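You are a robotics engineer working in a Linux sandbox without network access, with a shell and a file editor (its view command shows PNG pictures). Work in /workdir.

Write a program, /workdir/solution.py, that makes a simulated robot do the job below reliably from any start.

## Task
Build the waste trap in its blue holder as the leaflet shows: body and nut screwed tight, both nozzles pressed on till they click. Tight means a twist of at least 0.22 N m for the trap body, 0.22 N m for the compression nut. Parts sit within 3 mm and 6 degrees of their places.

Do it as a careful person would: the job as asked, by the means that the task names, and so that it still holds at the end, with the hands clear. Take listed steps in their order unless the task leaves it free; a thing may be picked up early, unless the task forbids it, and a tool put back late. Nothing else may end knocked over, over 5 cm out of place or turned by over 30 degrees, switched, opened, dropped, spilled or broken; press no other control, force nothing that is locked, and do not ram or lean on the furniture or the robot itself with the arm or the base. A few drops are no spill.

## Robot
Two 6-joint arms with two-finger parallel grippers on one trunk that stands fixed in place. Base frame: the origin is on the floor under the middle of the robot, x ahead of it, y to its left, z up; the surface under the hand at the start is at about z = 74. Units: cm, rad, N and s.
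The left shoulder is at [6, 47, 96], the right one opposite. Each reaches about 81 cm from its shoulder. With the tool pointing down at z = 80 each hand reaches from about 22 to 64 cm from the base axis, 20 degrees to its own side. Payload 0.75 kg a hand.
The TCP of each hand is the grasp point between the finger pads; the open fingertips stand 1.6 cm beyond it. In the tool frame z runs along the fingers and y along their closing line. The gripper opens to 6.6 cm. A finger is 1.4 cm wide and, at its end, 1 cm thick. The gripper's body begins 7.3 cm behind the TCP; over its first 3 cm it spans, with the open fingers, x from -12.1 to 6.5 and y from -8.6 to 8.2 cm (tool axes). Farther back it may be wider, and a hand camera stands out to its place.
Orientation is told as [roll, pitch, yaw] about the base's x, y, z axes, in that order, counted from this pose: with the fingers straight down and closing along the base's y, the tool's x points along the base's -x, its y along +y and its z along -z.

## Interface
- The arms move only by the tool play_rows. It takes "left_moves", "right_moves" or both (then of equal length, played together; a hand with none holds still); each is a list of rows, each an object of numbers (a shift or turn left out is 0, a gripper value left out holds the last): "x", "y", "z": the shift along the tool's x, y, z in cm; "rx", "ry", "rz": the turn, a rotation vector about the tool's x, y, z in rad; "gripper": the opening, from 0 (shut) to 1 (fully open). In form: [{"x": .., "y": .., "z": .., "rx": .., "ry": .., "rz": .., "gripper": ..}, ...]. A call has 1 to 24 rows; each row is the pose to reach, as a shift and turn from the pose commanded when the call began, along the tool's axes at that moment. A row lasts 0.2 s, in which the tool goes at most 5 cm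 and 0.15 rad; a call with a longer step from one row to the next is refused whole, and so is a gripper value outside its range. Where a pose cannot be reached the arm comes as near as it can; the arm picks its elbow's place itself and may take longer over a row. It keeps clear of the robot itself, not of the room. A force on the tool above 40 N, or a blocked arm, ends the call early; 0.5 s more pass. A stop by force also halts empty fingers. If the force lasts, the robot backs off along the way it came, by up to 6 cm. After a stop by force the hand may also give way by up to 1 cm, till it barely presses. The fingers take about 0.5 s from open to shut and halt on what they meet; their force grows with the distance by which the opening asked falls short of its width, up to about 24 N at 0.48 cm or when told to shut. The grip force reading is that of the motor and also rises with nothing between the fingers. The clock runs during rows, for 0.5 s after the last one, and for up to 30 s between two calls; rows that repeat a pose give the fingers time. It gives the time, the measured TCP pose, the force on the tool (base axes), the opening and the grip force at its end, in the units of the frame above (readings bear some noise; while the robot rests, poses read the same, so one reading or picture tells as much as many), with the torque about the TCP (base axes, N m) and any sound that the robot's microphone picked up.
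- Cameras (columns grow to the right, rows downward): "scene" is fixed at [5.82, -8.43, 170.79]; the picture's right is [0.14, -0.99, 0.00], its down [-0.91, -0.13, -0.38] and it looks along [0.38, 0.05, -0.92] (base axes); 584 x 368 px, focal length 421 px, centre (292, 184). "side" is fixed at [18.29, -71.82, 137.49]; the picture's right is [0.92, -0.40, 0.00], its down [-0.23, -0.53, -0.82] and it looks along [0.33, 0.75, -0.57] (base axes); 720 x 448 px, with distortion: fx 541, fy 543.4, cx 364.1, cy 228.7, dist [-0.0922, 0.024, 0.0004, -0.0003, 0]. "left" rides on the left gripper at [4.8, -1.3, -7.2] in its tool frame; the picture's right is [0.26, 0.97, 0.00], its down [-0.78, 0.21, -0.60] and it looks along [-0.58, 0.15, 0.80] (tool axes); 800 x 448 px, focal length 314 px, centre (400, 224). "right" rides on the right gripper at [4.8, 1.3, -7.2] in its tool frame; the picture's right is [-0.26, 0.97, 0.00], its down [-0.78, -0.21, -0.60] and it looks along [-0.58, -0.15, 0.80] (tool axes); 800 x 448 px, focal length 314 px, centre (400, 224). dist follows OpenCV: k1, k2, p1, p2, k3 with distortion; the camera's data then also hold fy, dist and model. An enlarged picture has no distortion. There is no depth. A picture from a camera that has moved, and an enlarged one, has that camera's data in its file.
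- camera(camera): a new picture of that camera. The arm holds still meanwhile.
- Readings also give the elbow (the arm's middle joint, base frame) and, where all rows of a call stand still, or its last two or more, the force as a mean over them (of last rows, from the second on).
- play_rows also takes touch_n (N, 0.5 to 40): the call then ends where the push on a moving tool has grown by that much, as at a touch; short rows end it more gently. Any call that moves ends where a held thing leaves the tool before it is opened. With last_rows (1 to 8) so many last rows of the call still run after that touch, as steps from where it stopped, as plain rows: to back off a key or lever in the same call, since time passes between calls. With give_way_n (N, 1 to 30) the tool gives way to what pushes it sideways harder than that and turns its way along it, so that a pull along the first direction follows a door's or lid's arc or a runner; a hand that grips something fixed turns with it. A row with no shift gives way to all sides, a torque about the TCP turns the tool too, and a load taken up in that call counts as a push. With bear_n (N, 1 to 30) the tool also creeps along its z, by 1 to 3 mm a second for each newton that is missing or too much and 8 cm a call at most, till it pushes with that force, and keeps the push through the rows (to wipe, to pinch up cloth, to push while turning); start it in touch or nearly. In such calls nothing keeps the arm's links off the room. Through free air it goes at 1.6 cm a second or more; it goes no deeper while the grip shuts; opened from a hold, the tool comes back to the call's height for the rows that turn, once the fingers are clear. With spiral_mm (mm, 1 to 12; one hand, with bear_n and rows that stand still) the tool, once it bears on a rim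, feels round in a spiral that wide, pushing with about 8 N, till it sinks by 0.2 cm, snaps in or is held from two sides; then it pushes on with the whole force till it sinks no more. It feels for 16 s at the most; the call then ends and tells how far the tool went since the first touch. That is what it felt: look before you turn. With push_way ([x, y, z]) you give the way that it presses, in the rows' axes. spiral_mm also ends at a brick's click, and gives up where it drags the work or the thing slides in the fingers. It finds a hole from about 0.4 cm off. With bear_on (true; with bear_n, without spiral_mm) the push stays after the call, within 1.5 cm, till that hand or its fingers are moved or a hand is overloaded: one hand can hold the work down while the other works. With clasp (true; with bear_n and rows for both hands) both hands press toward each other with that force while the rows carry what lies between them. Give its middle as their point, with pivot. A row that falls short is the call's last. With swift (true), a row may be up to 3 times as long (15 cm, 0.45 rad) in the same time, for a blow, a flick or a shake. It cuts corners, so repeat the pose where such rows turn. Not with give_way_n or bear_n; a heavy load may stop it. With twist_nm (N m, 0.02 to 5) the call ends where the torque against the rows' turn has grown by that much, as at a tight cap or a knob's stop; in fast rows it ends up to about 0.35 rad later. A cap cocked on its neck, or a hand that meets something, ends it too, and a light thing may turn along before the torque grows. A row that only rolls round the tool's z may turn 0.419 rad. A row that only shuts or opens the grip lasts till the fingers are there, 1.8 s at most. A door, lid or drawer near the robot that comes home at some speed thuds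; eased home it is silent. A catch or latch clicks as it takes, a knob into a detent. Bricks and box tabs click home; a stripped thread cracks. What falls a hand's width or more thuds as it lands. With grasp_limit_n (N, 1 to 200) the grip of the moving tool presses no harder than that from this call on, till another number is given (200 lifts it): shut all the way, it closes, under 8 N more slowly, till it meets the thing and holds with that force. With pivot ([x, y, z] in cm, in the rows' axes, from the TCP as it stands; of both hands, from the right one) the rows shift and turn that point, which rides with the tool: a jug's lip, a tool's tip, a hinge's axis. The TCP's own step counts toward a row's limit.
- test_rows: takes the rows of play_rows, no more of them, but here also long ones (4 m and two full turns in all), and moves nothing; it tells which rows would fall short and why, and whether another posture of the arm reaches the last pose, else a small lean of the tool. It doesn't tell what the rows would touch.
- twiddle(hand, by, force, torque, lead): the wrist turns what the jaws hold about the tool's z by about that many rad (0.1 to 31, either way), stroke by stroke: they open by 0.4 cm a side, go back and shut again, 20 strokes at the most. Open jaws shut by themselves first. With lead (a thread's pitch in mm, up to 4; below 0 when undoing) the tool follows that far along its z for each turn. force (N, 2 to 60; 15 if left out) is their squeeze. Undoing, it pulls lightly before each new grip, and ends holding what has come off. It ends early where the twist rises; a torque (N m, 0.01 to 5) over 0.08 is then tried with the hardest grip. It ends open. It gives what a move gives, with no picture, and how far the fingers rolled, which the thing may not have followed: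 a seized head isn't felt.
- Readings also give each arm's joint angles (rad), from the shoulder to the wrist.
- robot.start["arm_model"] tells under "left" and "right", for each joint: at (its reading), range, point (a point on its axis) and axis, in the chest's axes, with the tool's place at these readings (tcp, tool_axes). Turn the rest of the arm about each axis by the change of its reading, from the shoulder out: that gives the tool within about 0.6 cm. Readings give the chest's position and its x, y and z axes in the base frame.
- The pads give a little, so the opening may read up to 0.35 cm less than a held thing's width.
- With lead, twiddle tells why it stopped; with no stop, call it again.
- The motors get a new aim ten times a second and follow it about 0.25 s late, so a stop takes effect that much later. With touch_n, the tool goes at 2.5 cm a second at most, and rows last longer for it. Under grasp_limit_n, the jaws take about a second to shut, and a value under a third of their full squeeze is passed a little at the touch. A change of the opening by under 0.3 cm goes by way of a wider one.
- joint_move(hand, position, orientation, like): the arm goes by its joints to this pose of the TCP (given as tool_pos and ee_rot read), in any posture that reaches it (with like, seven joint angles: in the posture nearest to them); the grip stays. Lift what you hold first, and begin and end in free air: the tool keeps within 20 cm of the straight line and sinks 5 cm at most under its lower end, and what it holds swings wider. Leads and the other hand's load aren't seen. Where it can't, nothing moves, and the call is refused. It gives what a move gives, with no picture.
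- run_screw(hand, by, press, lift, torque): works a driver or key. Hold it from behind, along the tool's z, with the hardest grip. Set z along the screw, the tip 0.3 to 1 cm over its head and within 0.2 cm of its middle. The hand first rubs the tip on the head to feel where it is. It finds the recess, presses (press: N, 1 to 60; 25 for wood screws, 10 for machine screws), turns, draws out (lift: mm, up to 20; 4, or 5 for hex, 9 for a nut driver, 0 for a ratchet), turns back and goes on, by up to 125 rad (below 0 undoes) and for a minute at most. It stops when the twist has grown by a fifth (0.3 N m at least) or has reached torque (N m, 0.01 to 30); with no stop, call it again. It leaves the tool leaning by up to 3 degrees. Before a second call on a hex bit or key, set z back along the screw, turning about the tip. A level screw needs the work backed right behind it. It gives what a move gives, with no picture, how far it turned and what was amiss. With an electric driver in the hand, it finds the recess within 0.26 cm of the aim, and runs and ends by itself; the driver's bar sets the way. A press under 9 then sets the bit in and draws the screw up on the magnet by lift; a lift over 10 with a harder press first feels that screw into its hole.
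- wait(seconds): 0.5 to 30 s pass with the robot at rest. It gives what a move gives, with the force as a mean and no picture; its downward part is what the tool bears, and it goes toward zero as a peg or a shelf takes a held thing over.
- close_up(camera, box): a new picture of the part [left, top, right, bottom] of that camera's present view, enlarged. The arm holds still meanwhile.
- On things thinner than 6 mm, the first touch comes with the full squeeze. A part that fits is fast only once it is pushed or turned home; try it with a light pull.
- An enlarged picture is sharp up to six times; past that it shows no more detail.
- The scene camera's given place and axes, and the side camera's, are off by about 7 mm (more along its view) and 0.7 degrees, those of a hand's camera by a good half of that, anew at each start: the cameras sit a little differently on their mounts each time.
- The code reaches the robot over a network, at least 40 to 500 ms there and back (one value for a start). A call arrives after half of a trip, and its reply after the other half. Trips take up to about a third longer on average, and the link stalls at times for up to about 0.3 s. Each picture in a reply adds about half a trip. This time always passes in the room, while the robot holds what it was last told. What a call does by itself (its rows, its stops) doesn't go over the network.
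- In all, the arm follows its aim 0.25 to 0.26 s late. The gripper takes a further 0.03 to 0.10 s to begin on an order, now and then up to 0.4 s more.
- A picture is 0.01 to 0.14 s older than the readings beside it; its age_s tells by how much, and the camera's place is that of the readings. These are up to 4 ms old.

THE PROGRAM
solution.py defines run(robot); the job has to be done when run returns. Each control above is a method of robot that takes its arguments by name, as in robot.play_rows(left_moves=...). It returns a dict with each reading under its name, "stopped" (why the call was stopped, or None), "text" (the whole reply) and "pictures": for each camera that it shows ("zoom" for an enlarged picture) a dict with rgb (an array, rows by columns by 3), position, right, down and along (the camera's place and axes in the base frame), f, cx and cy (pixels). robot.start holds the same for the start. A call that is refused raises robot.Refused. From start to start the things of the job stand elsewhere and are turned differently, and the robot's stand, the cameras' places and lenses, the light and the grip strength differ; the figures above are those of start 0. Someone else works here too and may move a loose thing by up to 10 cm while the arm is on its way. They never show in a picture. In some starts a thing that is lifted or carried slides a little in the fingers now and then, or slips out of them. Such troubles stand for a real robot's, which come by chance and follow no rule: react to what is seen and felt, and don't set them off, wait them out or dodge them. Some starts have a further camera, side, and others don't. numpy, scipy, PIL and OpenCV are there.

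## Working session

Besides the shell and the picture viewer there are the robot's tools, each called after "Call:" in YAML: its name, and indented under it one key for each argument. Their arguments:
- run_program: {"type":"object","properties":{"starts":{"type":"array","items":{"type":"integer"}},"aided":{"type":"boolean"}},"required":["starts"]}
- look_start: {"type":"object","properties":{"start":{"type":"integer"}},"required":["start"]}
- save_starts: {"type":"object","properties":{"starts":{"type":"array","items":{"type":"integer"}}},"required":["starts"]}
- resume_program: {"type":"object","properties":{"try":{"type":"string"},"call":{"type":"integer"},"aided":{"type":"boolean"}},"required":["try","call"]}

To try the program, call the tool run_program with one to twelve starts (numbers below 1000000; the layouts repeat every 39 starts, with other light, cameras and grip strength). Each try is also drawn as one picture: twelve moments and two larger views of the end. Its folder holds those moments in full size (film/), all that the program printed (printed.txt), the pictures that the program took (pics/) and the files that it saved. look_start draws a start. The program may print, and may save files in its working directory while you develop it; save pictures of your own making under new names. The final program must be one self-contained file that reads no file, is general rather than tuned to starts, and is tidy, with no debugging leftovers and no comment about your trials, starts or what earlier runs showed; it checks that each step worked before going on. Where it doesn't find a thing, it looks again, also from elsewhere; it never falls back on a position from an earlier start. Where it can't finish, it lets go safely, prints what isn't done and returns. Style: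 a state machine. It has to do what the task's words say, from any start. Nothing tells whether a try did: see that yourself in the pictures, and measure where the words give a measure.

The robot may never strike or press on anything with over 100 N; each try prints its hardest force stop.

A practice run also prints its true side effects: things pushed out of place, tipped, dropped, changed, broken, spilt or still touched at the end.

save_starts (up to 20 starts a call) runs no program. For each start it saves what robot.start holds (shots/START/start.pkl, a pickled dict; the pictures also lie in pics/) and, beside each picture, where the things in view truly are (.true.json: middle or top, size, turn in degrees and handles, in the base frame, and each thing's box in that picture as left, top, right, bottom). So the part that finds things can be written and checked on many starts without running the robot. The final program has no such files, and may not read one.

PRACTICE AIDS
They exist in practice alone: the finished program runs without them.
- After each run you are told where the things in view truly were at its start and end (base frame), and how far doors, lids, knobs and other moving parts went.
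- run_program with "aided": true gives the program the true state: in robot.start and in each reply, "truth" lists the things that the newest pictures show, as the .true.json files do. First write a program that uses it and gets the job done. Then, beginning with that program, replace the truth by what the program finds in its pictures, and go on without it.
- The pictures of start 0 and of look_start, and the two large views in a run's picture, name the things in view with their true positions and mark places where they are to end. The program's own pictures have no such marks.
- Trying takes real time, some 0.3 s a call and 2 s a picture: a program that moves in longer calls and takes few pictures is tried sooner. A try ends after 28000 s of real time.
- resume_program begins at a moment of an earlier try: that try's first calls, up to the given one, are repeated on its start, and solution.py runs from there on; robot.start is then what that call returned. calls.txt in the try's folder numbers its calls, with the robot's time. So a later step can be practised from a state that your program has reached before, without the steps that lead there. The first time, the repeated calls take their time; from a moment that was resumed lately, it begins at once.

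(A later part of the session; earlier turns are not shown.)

```bash
cd /workdir; cat dev/pb_job.py
```

```text
# ---------------------------------------------------------------- the job

SEEN, PATIENCE, SQUARINGS = 0.2, 10, 5


class Job:
    """The state machine. Each state does its piece of work, checks it, and returns the next state."""

    def __init__(self, robot):
        self.robot = robot
        self.arms = [Arm(robot, side) for side in ("left", "right")]
        self.room = Room(robot, self.arms)
        self.steps, self.setbacks, self.detours, self.squared = list(STEPS), 0, 0, 0
        self.fastened, self.turned = False, 0.0
        self.way, self.part, self.arm = Transfer(0.0), None, None

    def run(self, state):
        while state is not None:
            try:
                state = state()
            except (Trouble, self.robot.Refused) as trouble:
                self.setback(trouble)
                state = self.recover if self.setbacks < PATIENCE + 4 else self.report

    def setback(self, reason):
        """Counts a setback, and shuns the way that has led to it."""
        print(f"Setback: {reason}")
        self.setbacks += 1
        if self.way.arm:
            self.way.arm.shunned += self.way.ends

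    # -------- where things are

    @property
    def step(self):
        return self.steps[0]

    @property
    def base(self):
        return self.room.named(self.step.base)[0]

    def place(self, height, yaw):
        """The pose of the present step's part with its foot at that height on its base."""
        return self.base.T @ pose((self.step.aside, 0, height), rot_z(yaw - heading(self.base.T)))

    def seating(self, part):
        """A part's pose, counted from the base's foot on the axis of the present step's seat."""
        return pose((-self.step.aside, 0, 0)) @ inverse(self.base.T) @ part.T

    def height(self):
        return self.seating(self.part)[2, 3]

    def entered(self, part):
        """Whether a part is at least in the mouth of the present step's seat."""
        T = self.seating(part)
        return (part.name == self.step.name and np.linalg.norm(T[:2, 3]) < 0.8 and lean(T) < 0.35
                and self.step.seat - 0.6 < T[2, 3] < self.step.entry + 0.15)

    def needs_screwing(self):
        return self.step.fastening == "thread" and not self.fastened

    def home(self):
        """Whether the part sits as deep and as straight as pushing it can bring it."""
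        if self.step.fastening == "click":
            return self.fastened
        deep = self.step.rest if self.needs_screwing() else self.step.seat
        return self.entered(self.part) and self.height() < deep + 0.25 and lean(self.seating(self.part)) < 0.1

    def skew(self, step, part):
        """By how much a part is turned from the nearest of a step's yaws."""
        return min(wrap(heading(part.T) - heading(self.room.holder.T) - np.array(step.yaws)), key=abs)

    def aim(self, height):
        """The tool pose that holds the part over its seat, with its foot at that height on its base."""
        return self.place(height, heading(self.way.goal)) @ inverse(self.part.local)

    def nearest_arm(self, point):
        return min(self.arms, key=lambda arm: np.linalg.norm(point - arm.linkage.shoulder))

    # -------- planning

    def planner(self, thing, others=None):
        return Planner(self.arms, self.room.holder, thing, self.room.obstacles(thing) if others is None else others)

    def put_aside(self, thing, *shunned):
        return best_of(self.planner(thing).stagings(self.nearest_arm(self.base.middle).linkage.shoulder, *shunned))

    def make_room(self):
        """The transfer that takes a part away which the body's outlet would hit, or the grown trap box in."""
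        room, levels = self.room, {"holder": 0.0}
        swept = [Thing("body", self.place(self.step.seat, yaw)) for yaw in TURNS]
        grown = room.obstacles(*room.spare())
        for step in STEPS:
            for thing in room.loose(step.name) if step.name != "body" else ():
                if (distance := np.linalg.norm(thing.middle - self.base.middle)) < 20:
                    may_lean = thing.name in RINGS and not thing.sure and distance < 14
                    later = self.planner(thing, grown).picks[0][0] - may_lean if gap(thing, swept) > 0.8 else -np.inf
                    if later < -1.0 and (way := self.put_aside(thing)).score > later + 0.4:
                        return way
            levels[step.name] = levels[step.base] + step.seat
            seated = pose(R=rot_z(ACROSS)) @ pose((step.aside, 0, levels[step.name]))
            grown.append(Thing(step.name, room.holder.T @ seated))
        return None

    def unblock(self, thing, goals, shoulder):
        """The transfer that takes a part away which is in the way of the hand at a thing."""
        room = self.room
        free = self.planner(thing, room.obstacles(*room.spare())).plan(goals, shoulder)
        blockers = [other for other in room.spare() if free.arm and other is not thing and
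                    pick_ease(free.arm, thing, free.hold, [other]) < pick_ease(free.arm, thing, free.hold, []) - 1]
        way = best_of(self.put_aside(other, thing.middle, carry(free.ends[0], -12 * UP)) for other in blockers)
        way.score = min(way.score, free.score) - DETOUR
        return way

    def plan(self):
        """Finds the next transfer: the part to its seat, or first it or another one to a free spot."""
        step, things, turn = self.step, self.room.loose(self.step.name), heading(self.room.holder.T)
        goals = [(0.0, self.place(step.rest, turn + yaw)) for yaw in step.yaws]
        shoulder, may_detour = self.nearest_arm(goals[0][1][:3, 3]).linkage.shoulder, self.detours < 6
        if entered := [thing for thing in things if self.entered(thing)]:
            skew = self.skew(step, entered[0]) if step.name in ("bottom", "pipe") else 0.0
            way = self.planner(entered[0]).direct([(0.0, self.place(step.rest, heading(entered[0].T) - skew))])
        elif not (way := step.name == "body" and may_detour and self.make_room()):
            planners = [self.planner(thing) for thing in things]
            way = best_of(planner.direct(goals) for planner in planners)
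            if way.score < AWKWARD and may_detour:
                way = best_of(planner.plan(goals, shoulder) for planner in planners)
            if way.score < AWKWARD - DETOUR and may_detour:
                way = best_of([way] + [self.unblock(thing, goals, shoulder) for thing in things])
        if not np.isfinite(way.score):
            raise Trouble(f"there is no way to grip the {step.name}")
        self.way, self.part, self.arm = way, way.thing, way.arm

    # -------- pieces of work that several states share

    def travel(self, arm, T=None):
        """Takes a hand to a pose, or home, clear of everything. The other hand goes home first."""
        for mover in sorted(self.arms, key=lambda other: other is arm):
            q = mover.joints(T) if mover is arm and T is not None else mover.home
            if q is None or not mover.linkage.allows(q):
                raise Trouble("a place is out of reach")
            if np.abs(q - mover.q).max() > (0.1 if q is mover.home else 0.0):
                stops = route(mover, q, self.room.obstacles(mover.held))
                if stops is None:
                    raise Trouble("there is no clear way")
                mover.sweep(*stops)

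    def sight(self, *doubt):
        """Looks at the resting part, and tells whether it is as known. If not, notes what the picture shows."""
        part, room = self.part, self.room
        if part.sure and self.entered(part):
            part.doubt(0.15, 0.15, 0.03, 0.05)
            self.regard(False)
            return True
        part.doubt(*doubt)
        view = room.look(self.arm, part)
        merit = room.pin(view, part)
        if merit < 0.35 or not part.sure and not self.entered(part):
            around = part.middle[:2] + np.array([[-1], [1]]) * (2 if merit > SEEN else 13)
            others = [thing for thing in room.in_sight() if thing is not part]
            score, found = find(view, part.name, *around, room.without(part), part.name in room.tumbled)
            if score > FOUND and agreement(view, found, others + [found]) > merit + 0.08:
                room.things[room.things.index(part)], found.sure = found, True
                return False
        if merit < SEEN:
            room.things.remove(part)
            self.arm.shunned += self.way.ends[:1]
        part.sure = True
        return merit >= SEEN

    def face(self, thing):
        """Takes a hand to where its camera sees a part from near and aslant. Tells whether there is such a place."""
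        arm = self.nearest_arm(thing.middle)
        self.part, self.arm = thing, arm
        for pitch, turn in itertools.product((0.55, 0.2), (0, 0.5, -0.5, 1.0, -1.0)):
            R = hand_axes(arm.linkage.bearing(thing.middle) + turn, pitch)
            T = pose(thing.middle - 10 * R[:, 2], R)
            if ease(arm, shifted(T, -2 * UP), OPEN, self.room.obstacles(), 4 * UP) > -0.8:
                self.travel(arm, T)
                return True
        return False

    def study(self, bottom):
        """Finds how the hexagon under the trap bottom is turned."""
        bottom.doubt(0.5, 0.05, 0.02, 0.01)
        view = self.room.look(self.arm, bottom)
        bottom.local = bottom.local @ pose(R=rot_z(hexagon_turn(view, bottom, self.room.in_sight())))

    def regard(self, with_seat):
        """Looks at the part, and maybe at what it is built on. Gives the part's agreement with the picture."""
        room, bottom = self.room, self.room.named("bottom")[:1]
        stack = [thing for thing in bottom + [self.base] if with_seat and thing.built]
        for thing in stack:
            thing.doubt(*((0.1, 0.01, 0.006) if thing in bottom else (0.03, 0.01, 0.004)), 0.05)
        view = room.look(self.arm, self.part, *stack)
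        if stack and self.base.name == "pipe":
            room.pin(view, self.base)
        return room.pin(view, self.part)

    def feel(self, with_seat=False):
        """Looks how the part sits in the fingers. On its way to the seat it must show clearly."""
        self.part.loosen(self.arm.tool.T @ pose(PINCH), [0.15, 0.05, 0.15, 0.01, 0.04, 0.04])
        if self.regard(with_seat) < 0.15 and not self.way.detour:
            raise Trouble(f"the {self.part.name} doesn't show between the fingers")

    def grip(self, width):
        """Shuts the fingers on the part, which centres and squares it between the pads."""
        arm, part = self.arm, self.part
        arm.stay(0.0)
        if abs(arm.opening + 0.1 - width) > 0.35:
            part.sure = False
            raise Trouble(f"the fingers haven't got the {part.name} as they should")
        part.hang(arm.tool)
        arm.held, arm.held_width = part, width
        axis = part.local[:3, 2]
        middle = carry(part.local, UP * carry(inverse(part.local), PINCH))
        square = swing(axis, axis * [1, 0, 1])
        part.local = pose(middle * [1, 0, 1] - square @ middle, square) @ part.local

    def let_go(self, parent=None):
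        """Takes the push off and opens the fingers a little."""
        arm = self.arm
        arm.play([arm.q], touching=True)
        self.part.hang(parent)
        arm.held = None
        arm.stay(min(arm.held_width + 0.8, OPEN))

    def over_tips(self, T):
        """How far the part's top stands above the fingertips at the tool pose T."""
        return carry(self.part.T, self.part.solid.corners)[:, 2].max() - carry(T, 1.6 * UP)[2]

    def withdraw(self):
        """Takes the fingers off the part. The robot halts a move once as the part leaves them."""
        arm = self.arm
        clear = shifted(arm.tool.T, (self.over_tips(arm.tool.T) + 2.5) * away(arm.tool.T))
        try:
            arm.move(clear, 0.7)
        except Trouble:
            arm.move(clear, 0.7)
        arm.stay(OPEN)

    def lift(self):
        """Raises the held part a little, and right out of its seat."""
        rise = self.step.entry + 2.0 - self.height() if self.entered(self.part) else 2.0
        self.arm.move(shifted(self.arm.tool.T, rise * UP), 0.6)

    # -------- the states

    def survey(self):
        """Finds the things with the scene camera, and ties both hands to them."""
        room = self.room
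        for arm in self.arms:
            arm.sweep(arm.home)
        room.holder, room.things = None, []
        view = room.overview()
        room.revise(view)
        for arm in self.arms:
            side = np.sign(arm.linkage.shoulder[1])
            aside = side * (24 - 4 * (self.setbacks % 3)) - room.holder.T[1, 3] / 2
            arm.sweep(arm.joints(self.lookout(arm, aside)))
        room.calibrate(view)
        return self.choose

    def lookout(self, arm, aside):
        point = self.room.holder.T[:3, 3] + (-12, aside, 28)
        return pose(point, hand_axes(arm.linkage.bearing(point), 0.33))

    def search(self):
        """Looks over the bench anew; for a part that is still missing, also with the hands' cameras."""
        room = self.room
        self.travel(self.arms[0])
        room.revise(room.overview())
        for aside in (20, 4, -4, -20):
            if not room.loose(self.step.name):
                arm = self.arms[aside < 0]
                self.travel(arm, self.lookout(arm, aside))
                room.search(room.look(arm), self.step.name)
        if not room.loose(self.step.name):
            raise Trouble(f"the {self.step.name} is nowhere to be seen")
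        return self.choose

    def choose(self):
        """Decides what to take next, and how. A pipe that can't be squared is left as it is."""
        if not self.steps or self.setbacks >= PATIENCE:
            return self.finish
        if not (things := self.room.loose(self.step.name)):
            return self.search
        if self.step is PIPE and self.squared and self.setbacks > 3 and self.entered(things[0]):
            self.part, self.squared = things[0], SQUARINGS
            return self.advance
        for thing in things:
            unknown = thing.name in self.room.tumbled and not thing.sure and not self.entered(thing)
            if unknown and self.face(thing) and not self.sight(0.8, 0.1, 0.05, 0.1):
                return self.rethink
            if thing.name == "bottom" and lean(thing.T) < 0.3 and self.face(thing):
                self.study(thing)
        self.plan()
        return self.fetch

    def fetch(self):
        """Comes down on the part, looking twice on the way, and lifts it."""
        arm, part, hold = self.arm, self.part, self.way.hold
        others, back = self.room.obstacles(part), away(part.T @ hold.T)
        planned, turn = pick_ease(arm, part, hold, others), 0.02 if part.name == "bottom" else 0.1
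        if ease(arm, shifted(part.T @ hold.T, 5 * back), OPEN, others, 0 * UP) < -1.0:
            arm.stay(hold.wide)
        self.travel(arm, shifted(part.T @ hold.T, 5 * back))
        if not self.sight(0.5, 0.05, 0.05, turn) or pick_ease(arm, part, hold, others) < planned - 0.7:
            return self.rethink
        arm.move(shifted(part.T @ hold.T, (self.over_tips(part.T @ hold.T) + 1) * back), 1.0, opening=hold.wide)
        if not self.sight(0.2, 0.03, 0.03, turn / 2):
            return self.rethink
        if self.step is not PIPE and self.entered(part) and self.home():
            self.withdraw()
            return self.advance
        arm.move(part.T @ hold.T, 0.5)
        arm.settle(part.T @ hold.T, PINCH, 0.12, 0.12, 4)
        if np.linalg.norm(arm.miss(part.T @ hold.T, PINCH)) > 0.5:
            raise Trouble(f"the fingers don't get round the {part.name}")
        self.grip(hold.width)
        if self.entered(part):
            arm.move(self.aim(self.height()), 0.3, touching=True)
            return self.insert
        arm.move(shifted(arm.tool.T, 2.8 * UP), 0.7)
        self.feel()
        return self.set_down if self.way.detour else self.hover

    def rethink(self):
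        """Plans anew, since the part isn't quite as it was thought to be."""
        self.setbacks += 0.5
        return self.choose

    def set_down(self):
        """Puts the part on a free spot of the table."""
        arm, part = self.arm, self.part
        self.detours += 1
        self.travel(arm, shifted(self.way.goal, 3 * UP) @ inverse(part.local))
        self.feel()
        arm.move(shifted(self.way.goal, 0.6 * UP) @ inverse(part.local), 0.7)
        for depth in (0.15, 0.3, 0.45, 0.6):
            arm.move(shifted(self.way.goal, -depth * UP) @ inverse(part.local), 0.25, touching=True)
            if part.T[2, 3] < self.way.goal[2, 3] + 0.08:
                break
        self.let_go()
        self.withdraw()
        part.local, part.sure = settled(part.name, part.T), lean(part.T) < 0.15
        self.sight(0.3, 0.05, 0.03, 0.1)
        return self.choose

    def hover(self):
        """Brings the part over its seat, and measures both in one picture."""
        arm, entry, self.turned = self.arm, self.step.entry, 0.0
        self.travel(arm, self.aim(entry + 2.0))
        self.feel(True)
        arm.move(self.aim(entry + 1.1), 0.6)
        self.feel(True)
        arm.settle(self.aim(entry + 1.0), self.part.local[:3, 3], 0.08, 0.4, 3)
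        return self.insert

    def insert(self):
        """Works the part down to its rest stroke by stroke, with a growing wobble where it sticks."""
        arm, step, stalls = self.arm, self.step, 0
        arm.clicked, arm.trim = False, np.zeros(6)
        while (height := self.height()) > step.rest + 0.12 and not (step.fastening == "click" and arm.clicked):
            if stalls == (2 if height < min(step.rest + 0.35, step.caught) else 5):
                return self.stuck
            if height < step.caught:
                depth = min(step.stride, height - step.rest + 0.35) + 0.25 * stalls
            else:
                depth = 0.5 + 0.1 * stalls
            arm.stroke(self.aim(height - depth), stalls)
            stalls = stalls + 1 if self.height() > height - 0.1 else 0
        return self.press if step.fastening == "click" else self.release

    def stuck(self):
        """Looks at a part that goes no deeper. From a rim it is lifted, and now and then gripped anew."""
        self.feel(True)
        on_rim = self.height() > self.step.entry - 0.2 and np.linalg.norm(self.seating(self.part)[:2, 3]) > 0.2
        if self.height() < self.step.caught and not on_rim:
            return self.press if self.step.fastening == "click" else self.release
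        self.lift()
        self.setback(f"the {self.part.name} doesn't go in")
        return self.hover if self.setbacks % 3 < 2 and self.setbacks < PATIENCE else self.recover

    def press(self):
        """Presses harder and harder till the part clicks."""
        for depth in np.arange(0.7, 3.0, 0.3):
            if not self.arm.clicked:
                self.arm.stroke(self.aim(self.height() - depth))
        return self.release

    def release(self):
        """Lets go of the part on its seat."""
        self.let_go(self.base)
        self.withdraw()
        self.fastened = self.fastened or self.step.fastening == "click" and self.arm.clicked
        return self.check

    def check(self):
        """Looks whether the part sits as it should. If not, it is taken in hand again."""
        step, part = self.step, self.part
        height = step.seat if self.fastened else np.clip(part.local[2, 3], step.seat, step.entry)
        part.local = pose((step.aside, 0, height), rot_z(heading(part.local)))
        part.doubt(0.1, 0.3, 0.02, 0.1)
        if self.regard(True) < SEEN and not self.fastened:
            self.room.things.remove(part)
            self.room.tumbled.add(part.name)
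            raise Trouble(f"the {part.name} isn't at its place")
        if not self.home():
            self.fastened = False
            self.setback(f"the {part.name} isn't home yet")
            return self.choose
        return self.advance

    def advance(self):
        """Goes on from a part that is in. A pipe that the work has turned is squared before the next step."""
        self.part.hang(self.base)
        if self.needs_screwing():
            return self.screw
        self.part.built = True
        self.steps.pop(0)
        self.setbacks, self.detours, self.fastened = 0, 0, False
        for arm in self.arms:
            arm.shunned.clear()
        for pipe in self.room.named("pipe"):
            askew = abs(self.skew(PIPE, pipe)) > (0.12 if self.steps[1:] else 0.035)
            if askew and pipe.built and self.squared < SQUARINGS:
                pipe.built, self.squared = False, self.squared + 1
                self.steps.insert(0, PIPE)
        return self.choose

    def screw(self):
        """Turns the part down its thread stroke by stroke, slowly near the end, till it is tight.

        A part that resists before the thread's end is eased back and tried anew."""
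        step, part = self.step, self.part
        arm = self.arm = self.nearest_arm(part.middle)
        wrench = Wrench(arm, part)
        self.travel(arm, wrench.place(0.0, CLEAR))
        for _ in range(int(2 * THREAD_ANGLE / wrench.stroke)):
            part.doubt(0.05, 0.15, 0.01, 0.2)
            self.room.look(arm, part)
            left = (self.height() - step.seat) / THREAD_PITCH * 2 * np.pi
            arm.settle(wrench.place(0.0, 0.15), (0, 0, 0), 0.1, 0.2, 4)
            self.grip(GRIPS[part.name][0])
            tight = wrench.pull(max(min(left, THREAD_ANGLE - self.turned) - 1.5, left - 4))
            if tight and self.turned + wrench.done < THREAD_ANGLE - 0.6 and self.setbacks < 3:
                wrench.wind(-wrench.done, 0.05, 1.0)
                raise Trouble(f"the {part.name} binds on its thread")
            self.fastened, self.turned = tight, self.turned + wrench.done
            if tight:
                return self.release
            self.let_go(self.base)
            arm.stay(OPEN)
            part.local = pose(UP * part.local[2, 3], rot_z(heading(part.local)))
            wrench.swing_back()
        raise Trouble(f"the {part.name} doesn't get tight")

    def recover(self):
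        """Frees the hand after a setback."""
        arm, room = self.arm, self.room
        if arm is None:
            return self.survey if self.setbacks < PATIENCE else self.report
        if arm.held and arm.opening < 0.5 * arm.held_width:
            arm.held.hang(None)
            arm.held.sure = False
            if not self.entered(arm.held):
                room.things.remove(arm.held)
                room.tumbled.add(arm.held.name)
            arm.held = None
        if arm.held and self.entered(arm.held) and self.height() < self.step.caught:
            return self.release
        if arm.held:
            self.lift()
            part, hold = arm.held, self.way.hold
            back = Transfer(HOPELESS, part, arm, hold, self.way.ends[0] @ inverse(hold.T), True)
            planner = Planner(self.arms, room.holder, part, room.obstacles(part), [(0.0, arm, hold)])
            self.way = best_of(planner.stagings(arm.linkage.shoulder) + [back])
            return self.set_down
        arm.stay(min(arm.opening + 1.5, OPEN))
        arm.move(shifted(arm.tool.T, 4 * away(arm.tool.T)), 0.8)
        arm.stay(OPEN)
        return self.search if self.steps and self.setbacks < PATIENCE else self.finish

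    def finish(self):
        self.travel(self.arms[0])
        return self.report

    def report(self):
        print("Not done: " + ", ".join(step.name for step in self.steps) if self.steps else "The trap is built.")


def run(robot):
    job = Job(robot)
    job.run(job.survey)
```

```bash
cd /workdir; cat dev/p9_plan.py dev/p3_steps.py
```

```text
# ---------------------------------------------------------------- keeping clear, and choosing grasps

def lattice(x, y, z, gap):
    return np.array(list(itertools.product(*(np.linspace(a, b, int((b - a) / gap) + 2) for a, b in (x, y, z)))))


def finger_points():
    """Points on one finger, from its least and greatest x and y at several z."""
    known, *bounds = np.transpose([(-7.3, -3.4, 3.3, 0.7, 2.5), (-4, -2.3, 3.0, 0.5, 2.3), (-3, -1.9, 1.8, 0.4, 2.2),
                                   (0, -0.8, 1.2, 0, 1.2), (1.6, -0.7, 0.9, 0, 1.0)])
    depths = np.r_[np.arange(1.6, -1, -0.4), np.arange(-1.5, -7.4, -0.8)]
    sections = zip(depths, *(np.interp(depths, known, bound) for bound in bounds))
    return np.array([(x, y, z) for z, x0, x1, y0, y1 in sections for x in np.linspace(x0, x1, 3) for y in (y0, y1)])


FINGER_POINTS = finger_points()
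BODY_POINTS = np.vstack([lattice((-3.3, 2.6), (-8.6, 8.6), (-10.4, -7.2), 2.0),
                         lattice((-4, 3.5), (-4, 4), (-20, -10), 3.0),
                         lattice((-12.2, -3), (-2.8, 2.8), (-14, -7.3), 2.5),
                         lattice((2.5, 6.6), (-2.8, 2.8), (-11, -6.8), 2.0),
                         *(np.linspace((-3.3, y, z), (-12.2, -2.8, z), 7)[1:-1]
                           for y, z in ((-8.6, -7.3), (-8.6, -10.4), (-5.7, -7.3)))])


@functools.lru_cache(64)
def hand_points(opening):
    """Points all over the gripper in the tool frame, and the room that each needs beyond the fingertips'."""
    finger = FINGER_POINTS + [0, opening / 2, 0]
    points = np.vstack([finger, finger * [1, -1, 1], BODY_POINTS])
    return points, np.clip(-0.1 * points[:, 2], 0, 0.8)


def clearances(points, needs, things, enough):
    """How far each point keeps from the things beyond its need, up to enough."""
    least, squares = np.full(len(points), float(enough)), np.einsum("ij,ij->i", points, points)
    for thing in things:
        T = thing.T
        for piece, (middle, radius) in zip(thing.solid.pieces, thing.solid.balls):
            middle = carry(T, middle)
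            near = np.flatnonzero(squares - points @ (2 * middle) + middle @ middle < (radius + needs + enough) ** 2)
            if len(near):
                beyond = piece.distance((points[near] - T[:3, 3]) @ T[:3, :3]) - needs[near]
                least[near] = np.minimum(least[near], beyond)
    return least


def forearm(arm, q):
    return np.linspace(*arm.linkage.chain(q)[:2], 8)


def arm_clearance(arm, q, things, enough):
    """How far the whole arm and its load keep from the things and the table at joint readings q."""
    T, (points, needs) = arm.true(q), hand_points(arm.opening)
    load = carry(arm.held.local, arm.held.solid.corners) if arm.held else np.zeros((0, 3))
    points = np.vstack([carry(T, points), carry(T, load), forearm(arm, q)])
    needs = np.r_[needs, np.zeros(len(load)), np.full(8, 4.5)]
    return min(clearances(points, needs, things, enough).min(), (points[:, 2] - needs).min() - TABLE)


def climb(arm, q, things):
    """Joint readings, each with its clearance, that lead from q up and into the open in short steps."""
    steps = [(q, arm_clearance(arm, q, things, 3.0))]
    for _ in range(9):
        (q, room), T = steps[-1], arm.true(steps[-1][0])
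        inward = unit((arm.linkage.shoulder - T[:3, 3]) * [1, 1, 0])
        slants = [0 * UP, inward, 3 * inward, -inward, np.cross(UP, inward), np.cross(inward, UP)]
        options = [arm.joints(shifted(T, 3 * unit(UP + slant))) for slant in slants] + [q - 0.05 * np.eye(6)[1]]
        rated = [(via, arm_clearance(arm, via, things, 3.0)) for via in options
                 if via is not None and arm.linkage.allows(via) and np.abs(via - q).max() < 0.4]
        if not (rated := [option for option in rated if option[1] > min(room, 0.8) - 0.3]):
            break
        steps.append(max(rated, key=lambda option: option[1] + 0.15 * arm.true(option[0])[2, 3]))
    return steps


def route(arm, goal, things):
    """Joint readings that lead to goal with as much room as may be, or None: up, across, and down."""
    up, down = climb(arm, arm.q, things), climb(arm, goal, things)
    for wanted in (2.5, 1.5, 0.8):
        for i, j in sorted(itertools.product(range(len(up)), range(len(down))), key=sum):
            (a, room_a), (b, room_b) = up[i], down[j]
            between = np.linspace(a, b, int(np.abs(b - a).max() / 0.05) + 3)[1:-1]
            if min(room_a, room_b) >= wanted and all(arm_clearance(arm, q, things, 3.0) >= wanted for q in between):
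                return [q for q, _ in up[1:i + 1] + down[j::-1]]
    return None


# For each part: its width where it is gripped, how high above its foot the fingertips end, and the usual pitch.
GRIPS = {"bottom": (5.64, 2.5, 0.2), "catcher": (1.3, 3.95, 0.1), "seal": (5.76, -0.25, 0.1), "body": (4.4, 6.1, 0.0),
         "cone": (4.29, 0.28, 0.1), "nut": (5.28, 0.5, 0.0), "pipe": (4.2, 9.9, 0.0), "valve": (1.2, 1.85, 0.2),
         "nozzle": (2.08, 1.6, 0.1), "washer": (3.98, 0.55, 0.1)}
# The width and the height at which a part is gripped from the side of its foot.
FOOT_GRIPS = {"bottom": (5.64, 3.0), "catcher": (3.94, 1.0), "body": (5.8, 0.8), "cone": (4.29, 0.6),
              "nut": (5.28, 0.9), "pipe": (3.2, 2.0), "valve": (1.6, 0.7), "nozzle": (3.24, 0.6), "washer": (3.98, 0.9)}
# How far askew a part may be let go and still right itself.
ASKEW = {"bottom": 0.45, "catcher": 0.6, "seal": 0.6, "body": 0.35, "cone": 1.3, "nut": 0.7, "pipe": 0.0,
         "valve": 0.25, "nozzle": 0.45, "washer": 1.3}
ON_SIDE = 1.42
PINCH, CAMERA = np.array([0.1, 0.0, 1.0]), np.array([4.8, 0.0, -7.2])
# Scores of transfers: below AWKWARD other ways are weighed, and each detour costs DETOUR.
AWKWARD, HOPELESS, DETOUR = -1.8, -6.0, 0.7


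class Hold:
    """A grip on a part: the tool's pose in the part's frame, pitched away from the part's axis.

    The fingers stop short of the usual depth by back, and open wider than the part by play.
    At a seat it costs more if the camera can't see the part's foot, or if the hand lies flat or must press aslant."""

    def __init__(self, name, yaw, pitch, back=0.0, play=1.6):
        self.name, self.yaw, self.pitch = name, yaw, pitch
        self.width, tips, usual = GRIPS[name]
        height = tips + 0.6 * np.cos(pitch) + 0.7 * abs(np.sin(pitch))
        if abs(pitch) > 1.7:
            self.width, height = FOOT_GRIPS.get(name, (self.width, height))
        R = hand_axes(yaw, pitch)
        self.T = pose(height * UP - R @ (PINCH + back * UP), R)
        self.cost = min(abs(pitch - usual), 0.8) + back + 0.4 * (1.6 - play)
        foot = inverse(self.T)[:3, 3] - CAMERA
        self.seat_cost = (3 * max(0.2 + np.arctan2(foot[0], foot[2]), 0) + max(abs(pitch) - 0.8, 0)
                          + (name == "nozzle") * 1.5 * max(abs(pitch) - 0.25, 0))
        self.wide, self.loose = min(self.width + play, OPEN), min(self.width + 0.8, OPEN)

    def variants(self, step):
        return [Hold(self.name, self.yaw + 2 * step * i, self.pitch + step * j, back, play)
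                for i in (-1, 0, 1) for j in (-1, 0, 1) for back in (0, 0.3) for play in (1.6, 0.7)]


def sides(thing):
    """The yaws of the grips that close level on a thing as it rests."""
    up = thing.T[2, :3]
    return TURNS if up[2] > 0.8 else TURNS[::2] if up[2] < -0.8 else np.arctan2(up[1], up[0]) + np.array([0, np.pi])


def holds(thing):
    if lean(thing.T) < FALLEN:
        pitches = (-0.2, 0, 0.1, 0.2, 0.35, 0.5, 0.7, 0.9) + (-0.45, 1.05, 1.2) * int(lean(thing.T) > 0.12)
        return [Hold(thing.name, yaw, pitch) for yaw in TURNS for pitch in pitches]
    return [Hold(thing.name, yaw, sign * pitch, back) for yaw in sides(thing) for sign in (1, -1)
            for pitch in np.arange(0.05, 2.7, 0.1) if abs(pitch - lean(thing.T)) < 1.1 for back in (0, 0.35)]


def away(T):
    """The direction in which a hand leaves the pose T: between upward and backward."""
    return unit(UP - T[:3, 2])


def ease(arm, T, opening, things, rise):
    """From 0 down: how comfortably the hand comes to the pose T from where the shift rise puts it."""
    points, needs = hand_points(opening)
    points, joints = carry(T, points), []
    if T[2, 2] > -0.3 or abs(T[2, 1]) > 0.5 or (over := (points[:, 2] - needs).min() - TABLE) < -0.4:
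        return -np.inf
    for shift in (0, rise, 2.5 * UP):
        joints.append(q := arm.joints(shifted(T, shift)))
        if q is None or not arm.linkage.allows(q, 0.04) or np.abs(q - joints[0]).max() > 0.8:
            return -np.inf
    swept = np.vstack([points, points + 0.4 * rise, points + rise, forearm(arm, joints[0])])
    room = min(clearances(swept, np.r_[needs, needs, needs, np.full(8, 4.0)], things, 0.6).min(), over + 0.45)
    strain = np.mean([max(0.8 - q[2], 0) + max(0.5 - q[4], 0) + 0.03 * q[5] ** 2 + 0.1 * q[3] ** 2 for q in joints])
    shunned = sum(np.exp(-np.sum((T - failed) ** 2)) for failed in arm.shunned)
    return 2 * (room - 0.6) + 6 * min(room - 0.1, 0) + 15 * min(over + 0.02, 0) - strain - shunned


def pick_ease(arm, thing, hold, others):
    T = thing.T @ hold.T
    return ease(arm, T, hold.wide, others, 5 * away(T)) - hold.cost


def resting(name, point, R):
    """The pose of a part that rests on the table in the attitude R, with its middle over a point."""
    return dropped(name, pose(point - R @ (SHAPES[name].middle * UP), R))


def gap(thing, others):
    """How far a thing keeps from the others, up to 2 cm."""
    points = carry(thing.T, thing.solid.corners)
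    return clearances(points, np.zeros(len(points)), others, 2.0).min()


class Transfer:
    """A way to take a thing to a goal pose with one hand. As a detour, it ends on the table."""

    def __init__(self, score, thing=None, arm=None, hold=None, goal=None, detour=False):
        self.score, self.thing, self.arm, self.hold, self.goal, self.detour = score, thing, arm, hold, goal, detour
        self.ends = [thing.T @ hold.T, goal @ hold.T] if arm else []


def best_of(ways):
    return max(ways, key=lambda way: way.score, default=Transfer(-np.inf))


class Planner:
    """Finds how to take one thing somewhere, among the others."""

    def __init__(self, arms, holder, thing, others, picks=None):
        self.arms, self.holder, self.thing, self.others = arms, holder, thing, others
        self.picks = picks or self.rated((arm, hold) for hold in holds(thing) for arm in arms)
        for step in (0.065, 0.03):
            if picks is None and self.picks[0][0] < -1.0:
                finer = self.rated((arm, other) for _, arm, hold in self.picks[:6] for other in hold.variants(step))
                self.picks = sorted(self.picks + finer, key=lambda pick: -pick[0])

    def rated(self, grips):
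        """The grips as (score, arm, hold), best first."""
        picks = [(pick_ease(arm, self.thing, hold, self.others), arm, hold) for arm, hold in grips]
        return sorted(picks, key=lambda pick: -pick[0])

    def direct(self, goals, detour=False):
        """The easiest transfer to one of the (cost, pose) goals. A fallen trap bottom must be stood up first."""
        name, best, known = self.thing.name, Transfer(-np.inf), {}
        if name == "bottom" and lean(self.thing.T) > FALLEN and not detour:
            return best
        (costs, poses), rise = map(np.array, zip(*goals)), UP * (3.0 if detour else LIFT[name] + 0.5)
        for score, arm, hold in self.picks:
            scores, tools = score - costs - (0 if detour else hold.seat_cost), poses @ hold.T
            for k in np.flatnonzero((scores > max(best.score, HOPELESS)) & (np.abs(tools[:, 2, 1]) < 0.25)):
                if scores[k] > best.score:
                    if (key := (arm, (tools[k].round(2) + 0.0).tobytes())) not in known:
                        known[key] = ease(arm, tools[k], hold.loose, self.others, rise)
                    if (total := scores[k] + known[key]) <= max(best.score, HOPELESS):
                        continue
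                    if detour and gap(Thing(name, poses[k]), self.others) < 1.0:
                        costs[k] = np.inf
                    else:
                        best = Transfer(total, self.thing, arm, hold, poses[k], detour)
        return best

    def spots(self, shoulder, shunned, count):
        """A few free (cost, point) places for the thing, handy for that shoulder and far from the shunned points."""
        grid, radius, spots = spread_points((-9, -24), (12, 25), 2.0) - TABLE * UP, self.thing.solid.radius, []
        points = carry(self.holder.T, grid[grid[:, 0] > radius - 12.5])
        crowding = sum(np.maximum(17 - np.linalg.norm((points - place)[:, :2], axis=1), 0) for place in shunned)
        crowding -= clearances(points + 0.5 * UP, np.full(len(points), radius + 4), self.others, 0.0) * 2
        stretch = np.maximum(np.abs(np.linalg.norm((points - shoulder)[:, :2], axis=1) - 44) - 6, 0)
        for cost, point in sorted(zip(0.12 * crowding + 0.04 * stretch, points), key=lambda spot: spot[0]):
            if len(spots) < count and all(np.linalg.norm(point - other) > 9 for _, other in spots):
                spots.append((cost, point))
        return spots

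    def tipped(self, tilts, rest, turns, heights=(0.0,)):
        """The thing's (cost, pose) over the origin, tilted by so much on its way to the tilt rest."""
        yaws = sides(self.thing) if any(tilts) else (0.0,)
        poses = [(abs(tilt - rest), resting(self.thing.name, 0 * UP, rot_y(tilt) @ rot_z(-yaw)))
                 for tilt in set(tilts) for yaw in yaws]
        return [(cost + 0.2 * height, pose(height * UP, rot_z(turn)) @ T)
                for cost, T in poses for turn in turns for height in heights]

    def stagings(self, shoulder, *shunned):
        """Transfers to free spots, best first.

        A fallen thing is stood up or laid down head first, if need be askew so that it tips into place."""
        name, tilt, shunned = self.thing.name, lean(self.thing.T), (*shunned, self.holder.T[:3, 3])
        fallen = tilt > FALLEN or abs(self.picks[0][2].pitch) > 1.0
        askew, heights = ASKEW[name] * fallen, (0, 1.5, 3) if fallen and name in RINGS else (0,)
        options = [(self.tipped(np.linspace(0, askew, 3), 0.0, TURNS, heights), self.spots(shoulder, shunned, 5))]
        tilts = np.pi / 2 + np.linspace(0, 0.4 * (tilt > 2.0), 3)
        for arm in self.arms if fallen and name not in RINGS else ():
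            spots, back = self.spots(arm.linkage.shoulder, shunned, 2), arm.linkage.bearing(shunned[-1]) + np.pi
            options += [(self.tipped(tilts, np.pi / 2, [back + turn]), spots) for turn in (0, -0.6, 0.6)]
        ways = (self.direct([(cost + extra, shifted(T, point * [1, 1, 0])) for extra, T in goals], True)
                for goals, spots in options for cost, point in spots)
        return sorted((way for way in ways if way.arm), key=lambda way: -way.score)

    def plan(self, goals, shoulder, detours=2):
        """The first transfer on the easiest way to one of the goals, scored by the hardest on that way."""
        best = self.direct(goals)
        if best.score < AWKWARD and detours and self.picks[0][0] - DETOUR > best.score:
            ways = self.stagings(shoulder)
            for lying in (False, True):
                for way in [way for way in ways if (lean(way.goal) > ON_SIDE) == lying][:4]:
                    if min(way.score, -1.3 * lying) - DETOUR > best.score + 0.3:
                        staged = Thing(self.thing.name, settled(self.thing.name, way.goal))
                        onward = Planner(self.arms, self.holder, staged, self.others).plan(goals, shoulder, detours - 1)
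                        way.score = min(way.score, onward.score) - DETOUR
                        best = best_of([best, way])
        return best


def settled(name, T):
    """The pose in which a part comes to rest when it is let go on the table at T."""
    turn = swing(T[:3, 2], UP if lean(T) < ON_SIDE else T[:3, 2] * [1, 1, 0])
    return resting(name, carry(T, SHAPES[name].middle * UP), turn @ T[:3, :3])


# ---------------------------------------------------------------- what the leaflet shows

TURNS = np.arange(24) * np.pi / 12
THREAD_PITCH, THREAD_ANGLE = 0.31, 15.865
ACROSS = -np.pi / 2


class Step:
    """A part's place on its base, by the heights of its foot there.

    It meets the base at entry and may be let go below caught. The hand takes it down to rest, and it ends
    at seat. It may go in at any of the yaws, which are counted from the holder."""

    def __init__(self, name, base, heights, aside=0.0, yaws=TURNS, stride=0.6, fastening=None):
        self.name, self.base, self.aside, self.yaws = name, base, aside, yaws
        self.entry, self.caught, self.rest, self.seat = heights
        self.stride, self.fastening = stride, fastening


PIPE = Step("pipe", "body", (8.55, 7.0, 4.0, 4.0), yaws=(ACROSS, -ACROSS), stride=1.0)
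STEPS = (
    Step("bottom", "holder", (2.82, 2.4, 1.2, 1.2), yaws=TURNS[::4], stride=0.8),
    Step("catcher", "bottom", (5.6, 5.2, 2.1, 2.1), stride=0.9),
    Step("seal", "bottom", (5.6, 5.2, 4.0, 4.0)),
    Step("body", "bottom", (5.6, 5.48, 5.28, 4.5), yaws=(ACROSS + THREAD_ANGLE,), fastening="thread"),
    Step("cone", "body", (7.8, 7.95, 7.6, 7.42)),
    Step("nut", "body", (8.25, 7.6, 7.32, 6.47), fastening="thread"),
    PIPE,
    Step("valve", "pipe", (9.5, 9.2, 8.0, 8.0), aside=4.8),
    Step("valve", "pipe", (9.5, 9.2, 8.0, 8.0), aside=-4.8),
    Step("nozzle", "pipe", (10.8, 9.25, 9.0, 8.55), aside=4.8, fastening="click"),
    Step("nozzle", "pipe", (10.8, 9.25, 9.0, 8.55), aside=-4.8, fastening="click"),
    Step("washer", "pipe", (11.5, 11.38, 11.0, 10.77)),
)
# How high above its rest each part comes in from the side.
LIFT = {step.name: step.entry + 2.0 - step.rest for step in STEPS}
```

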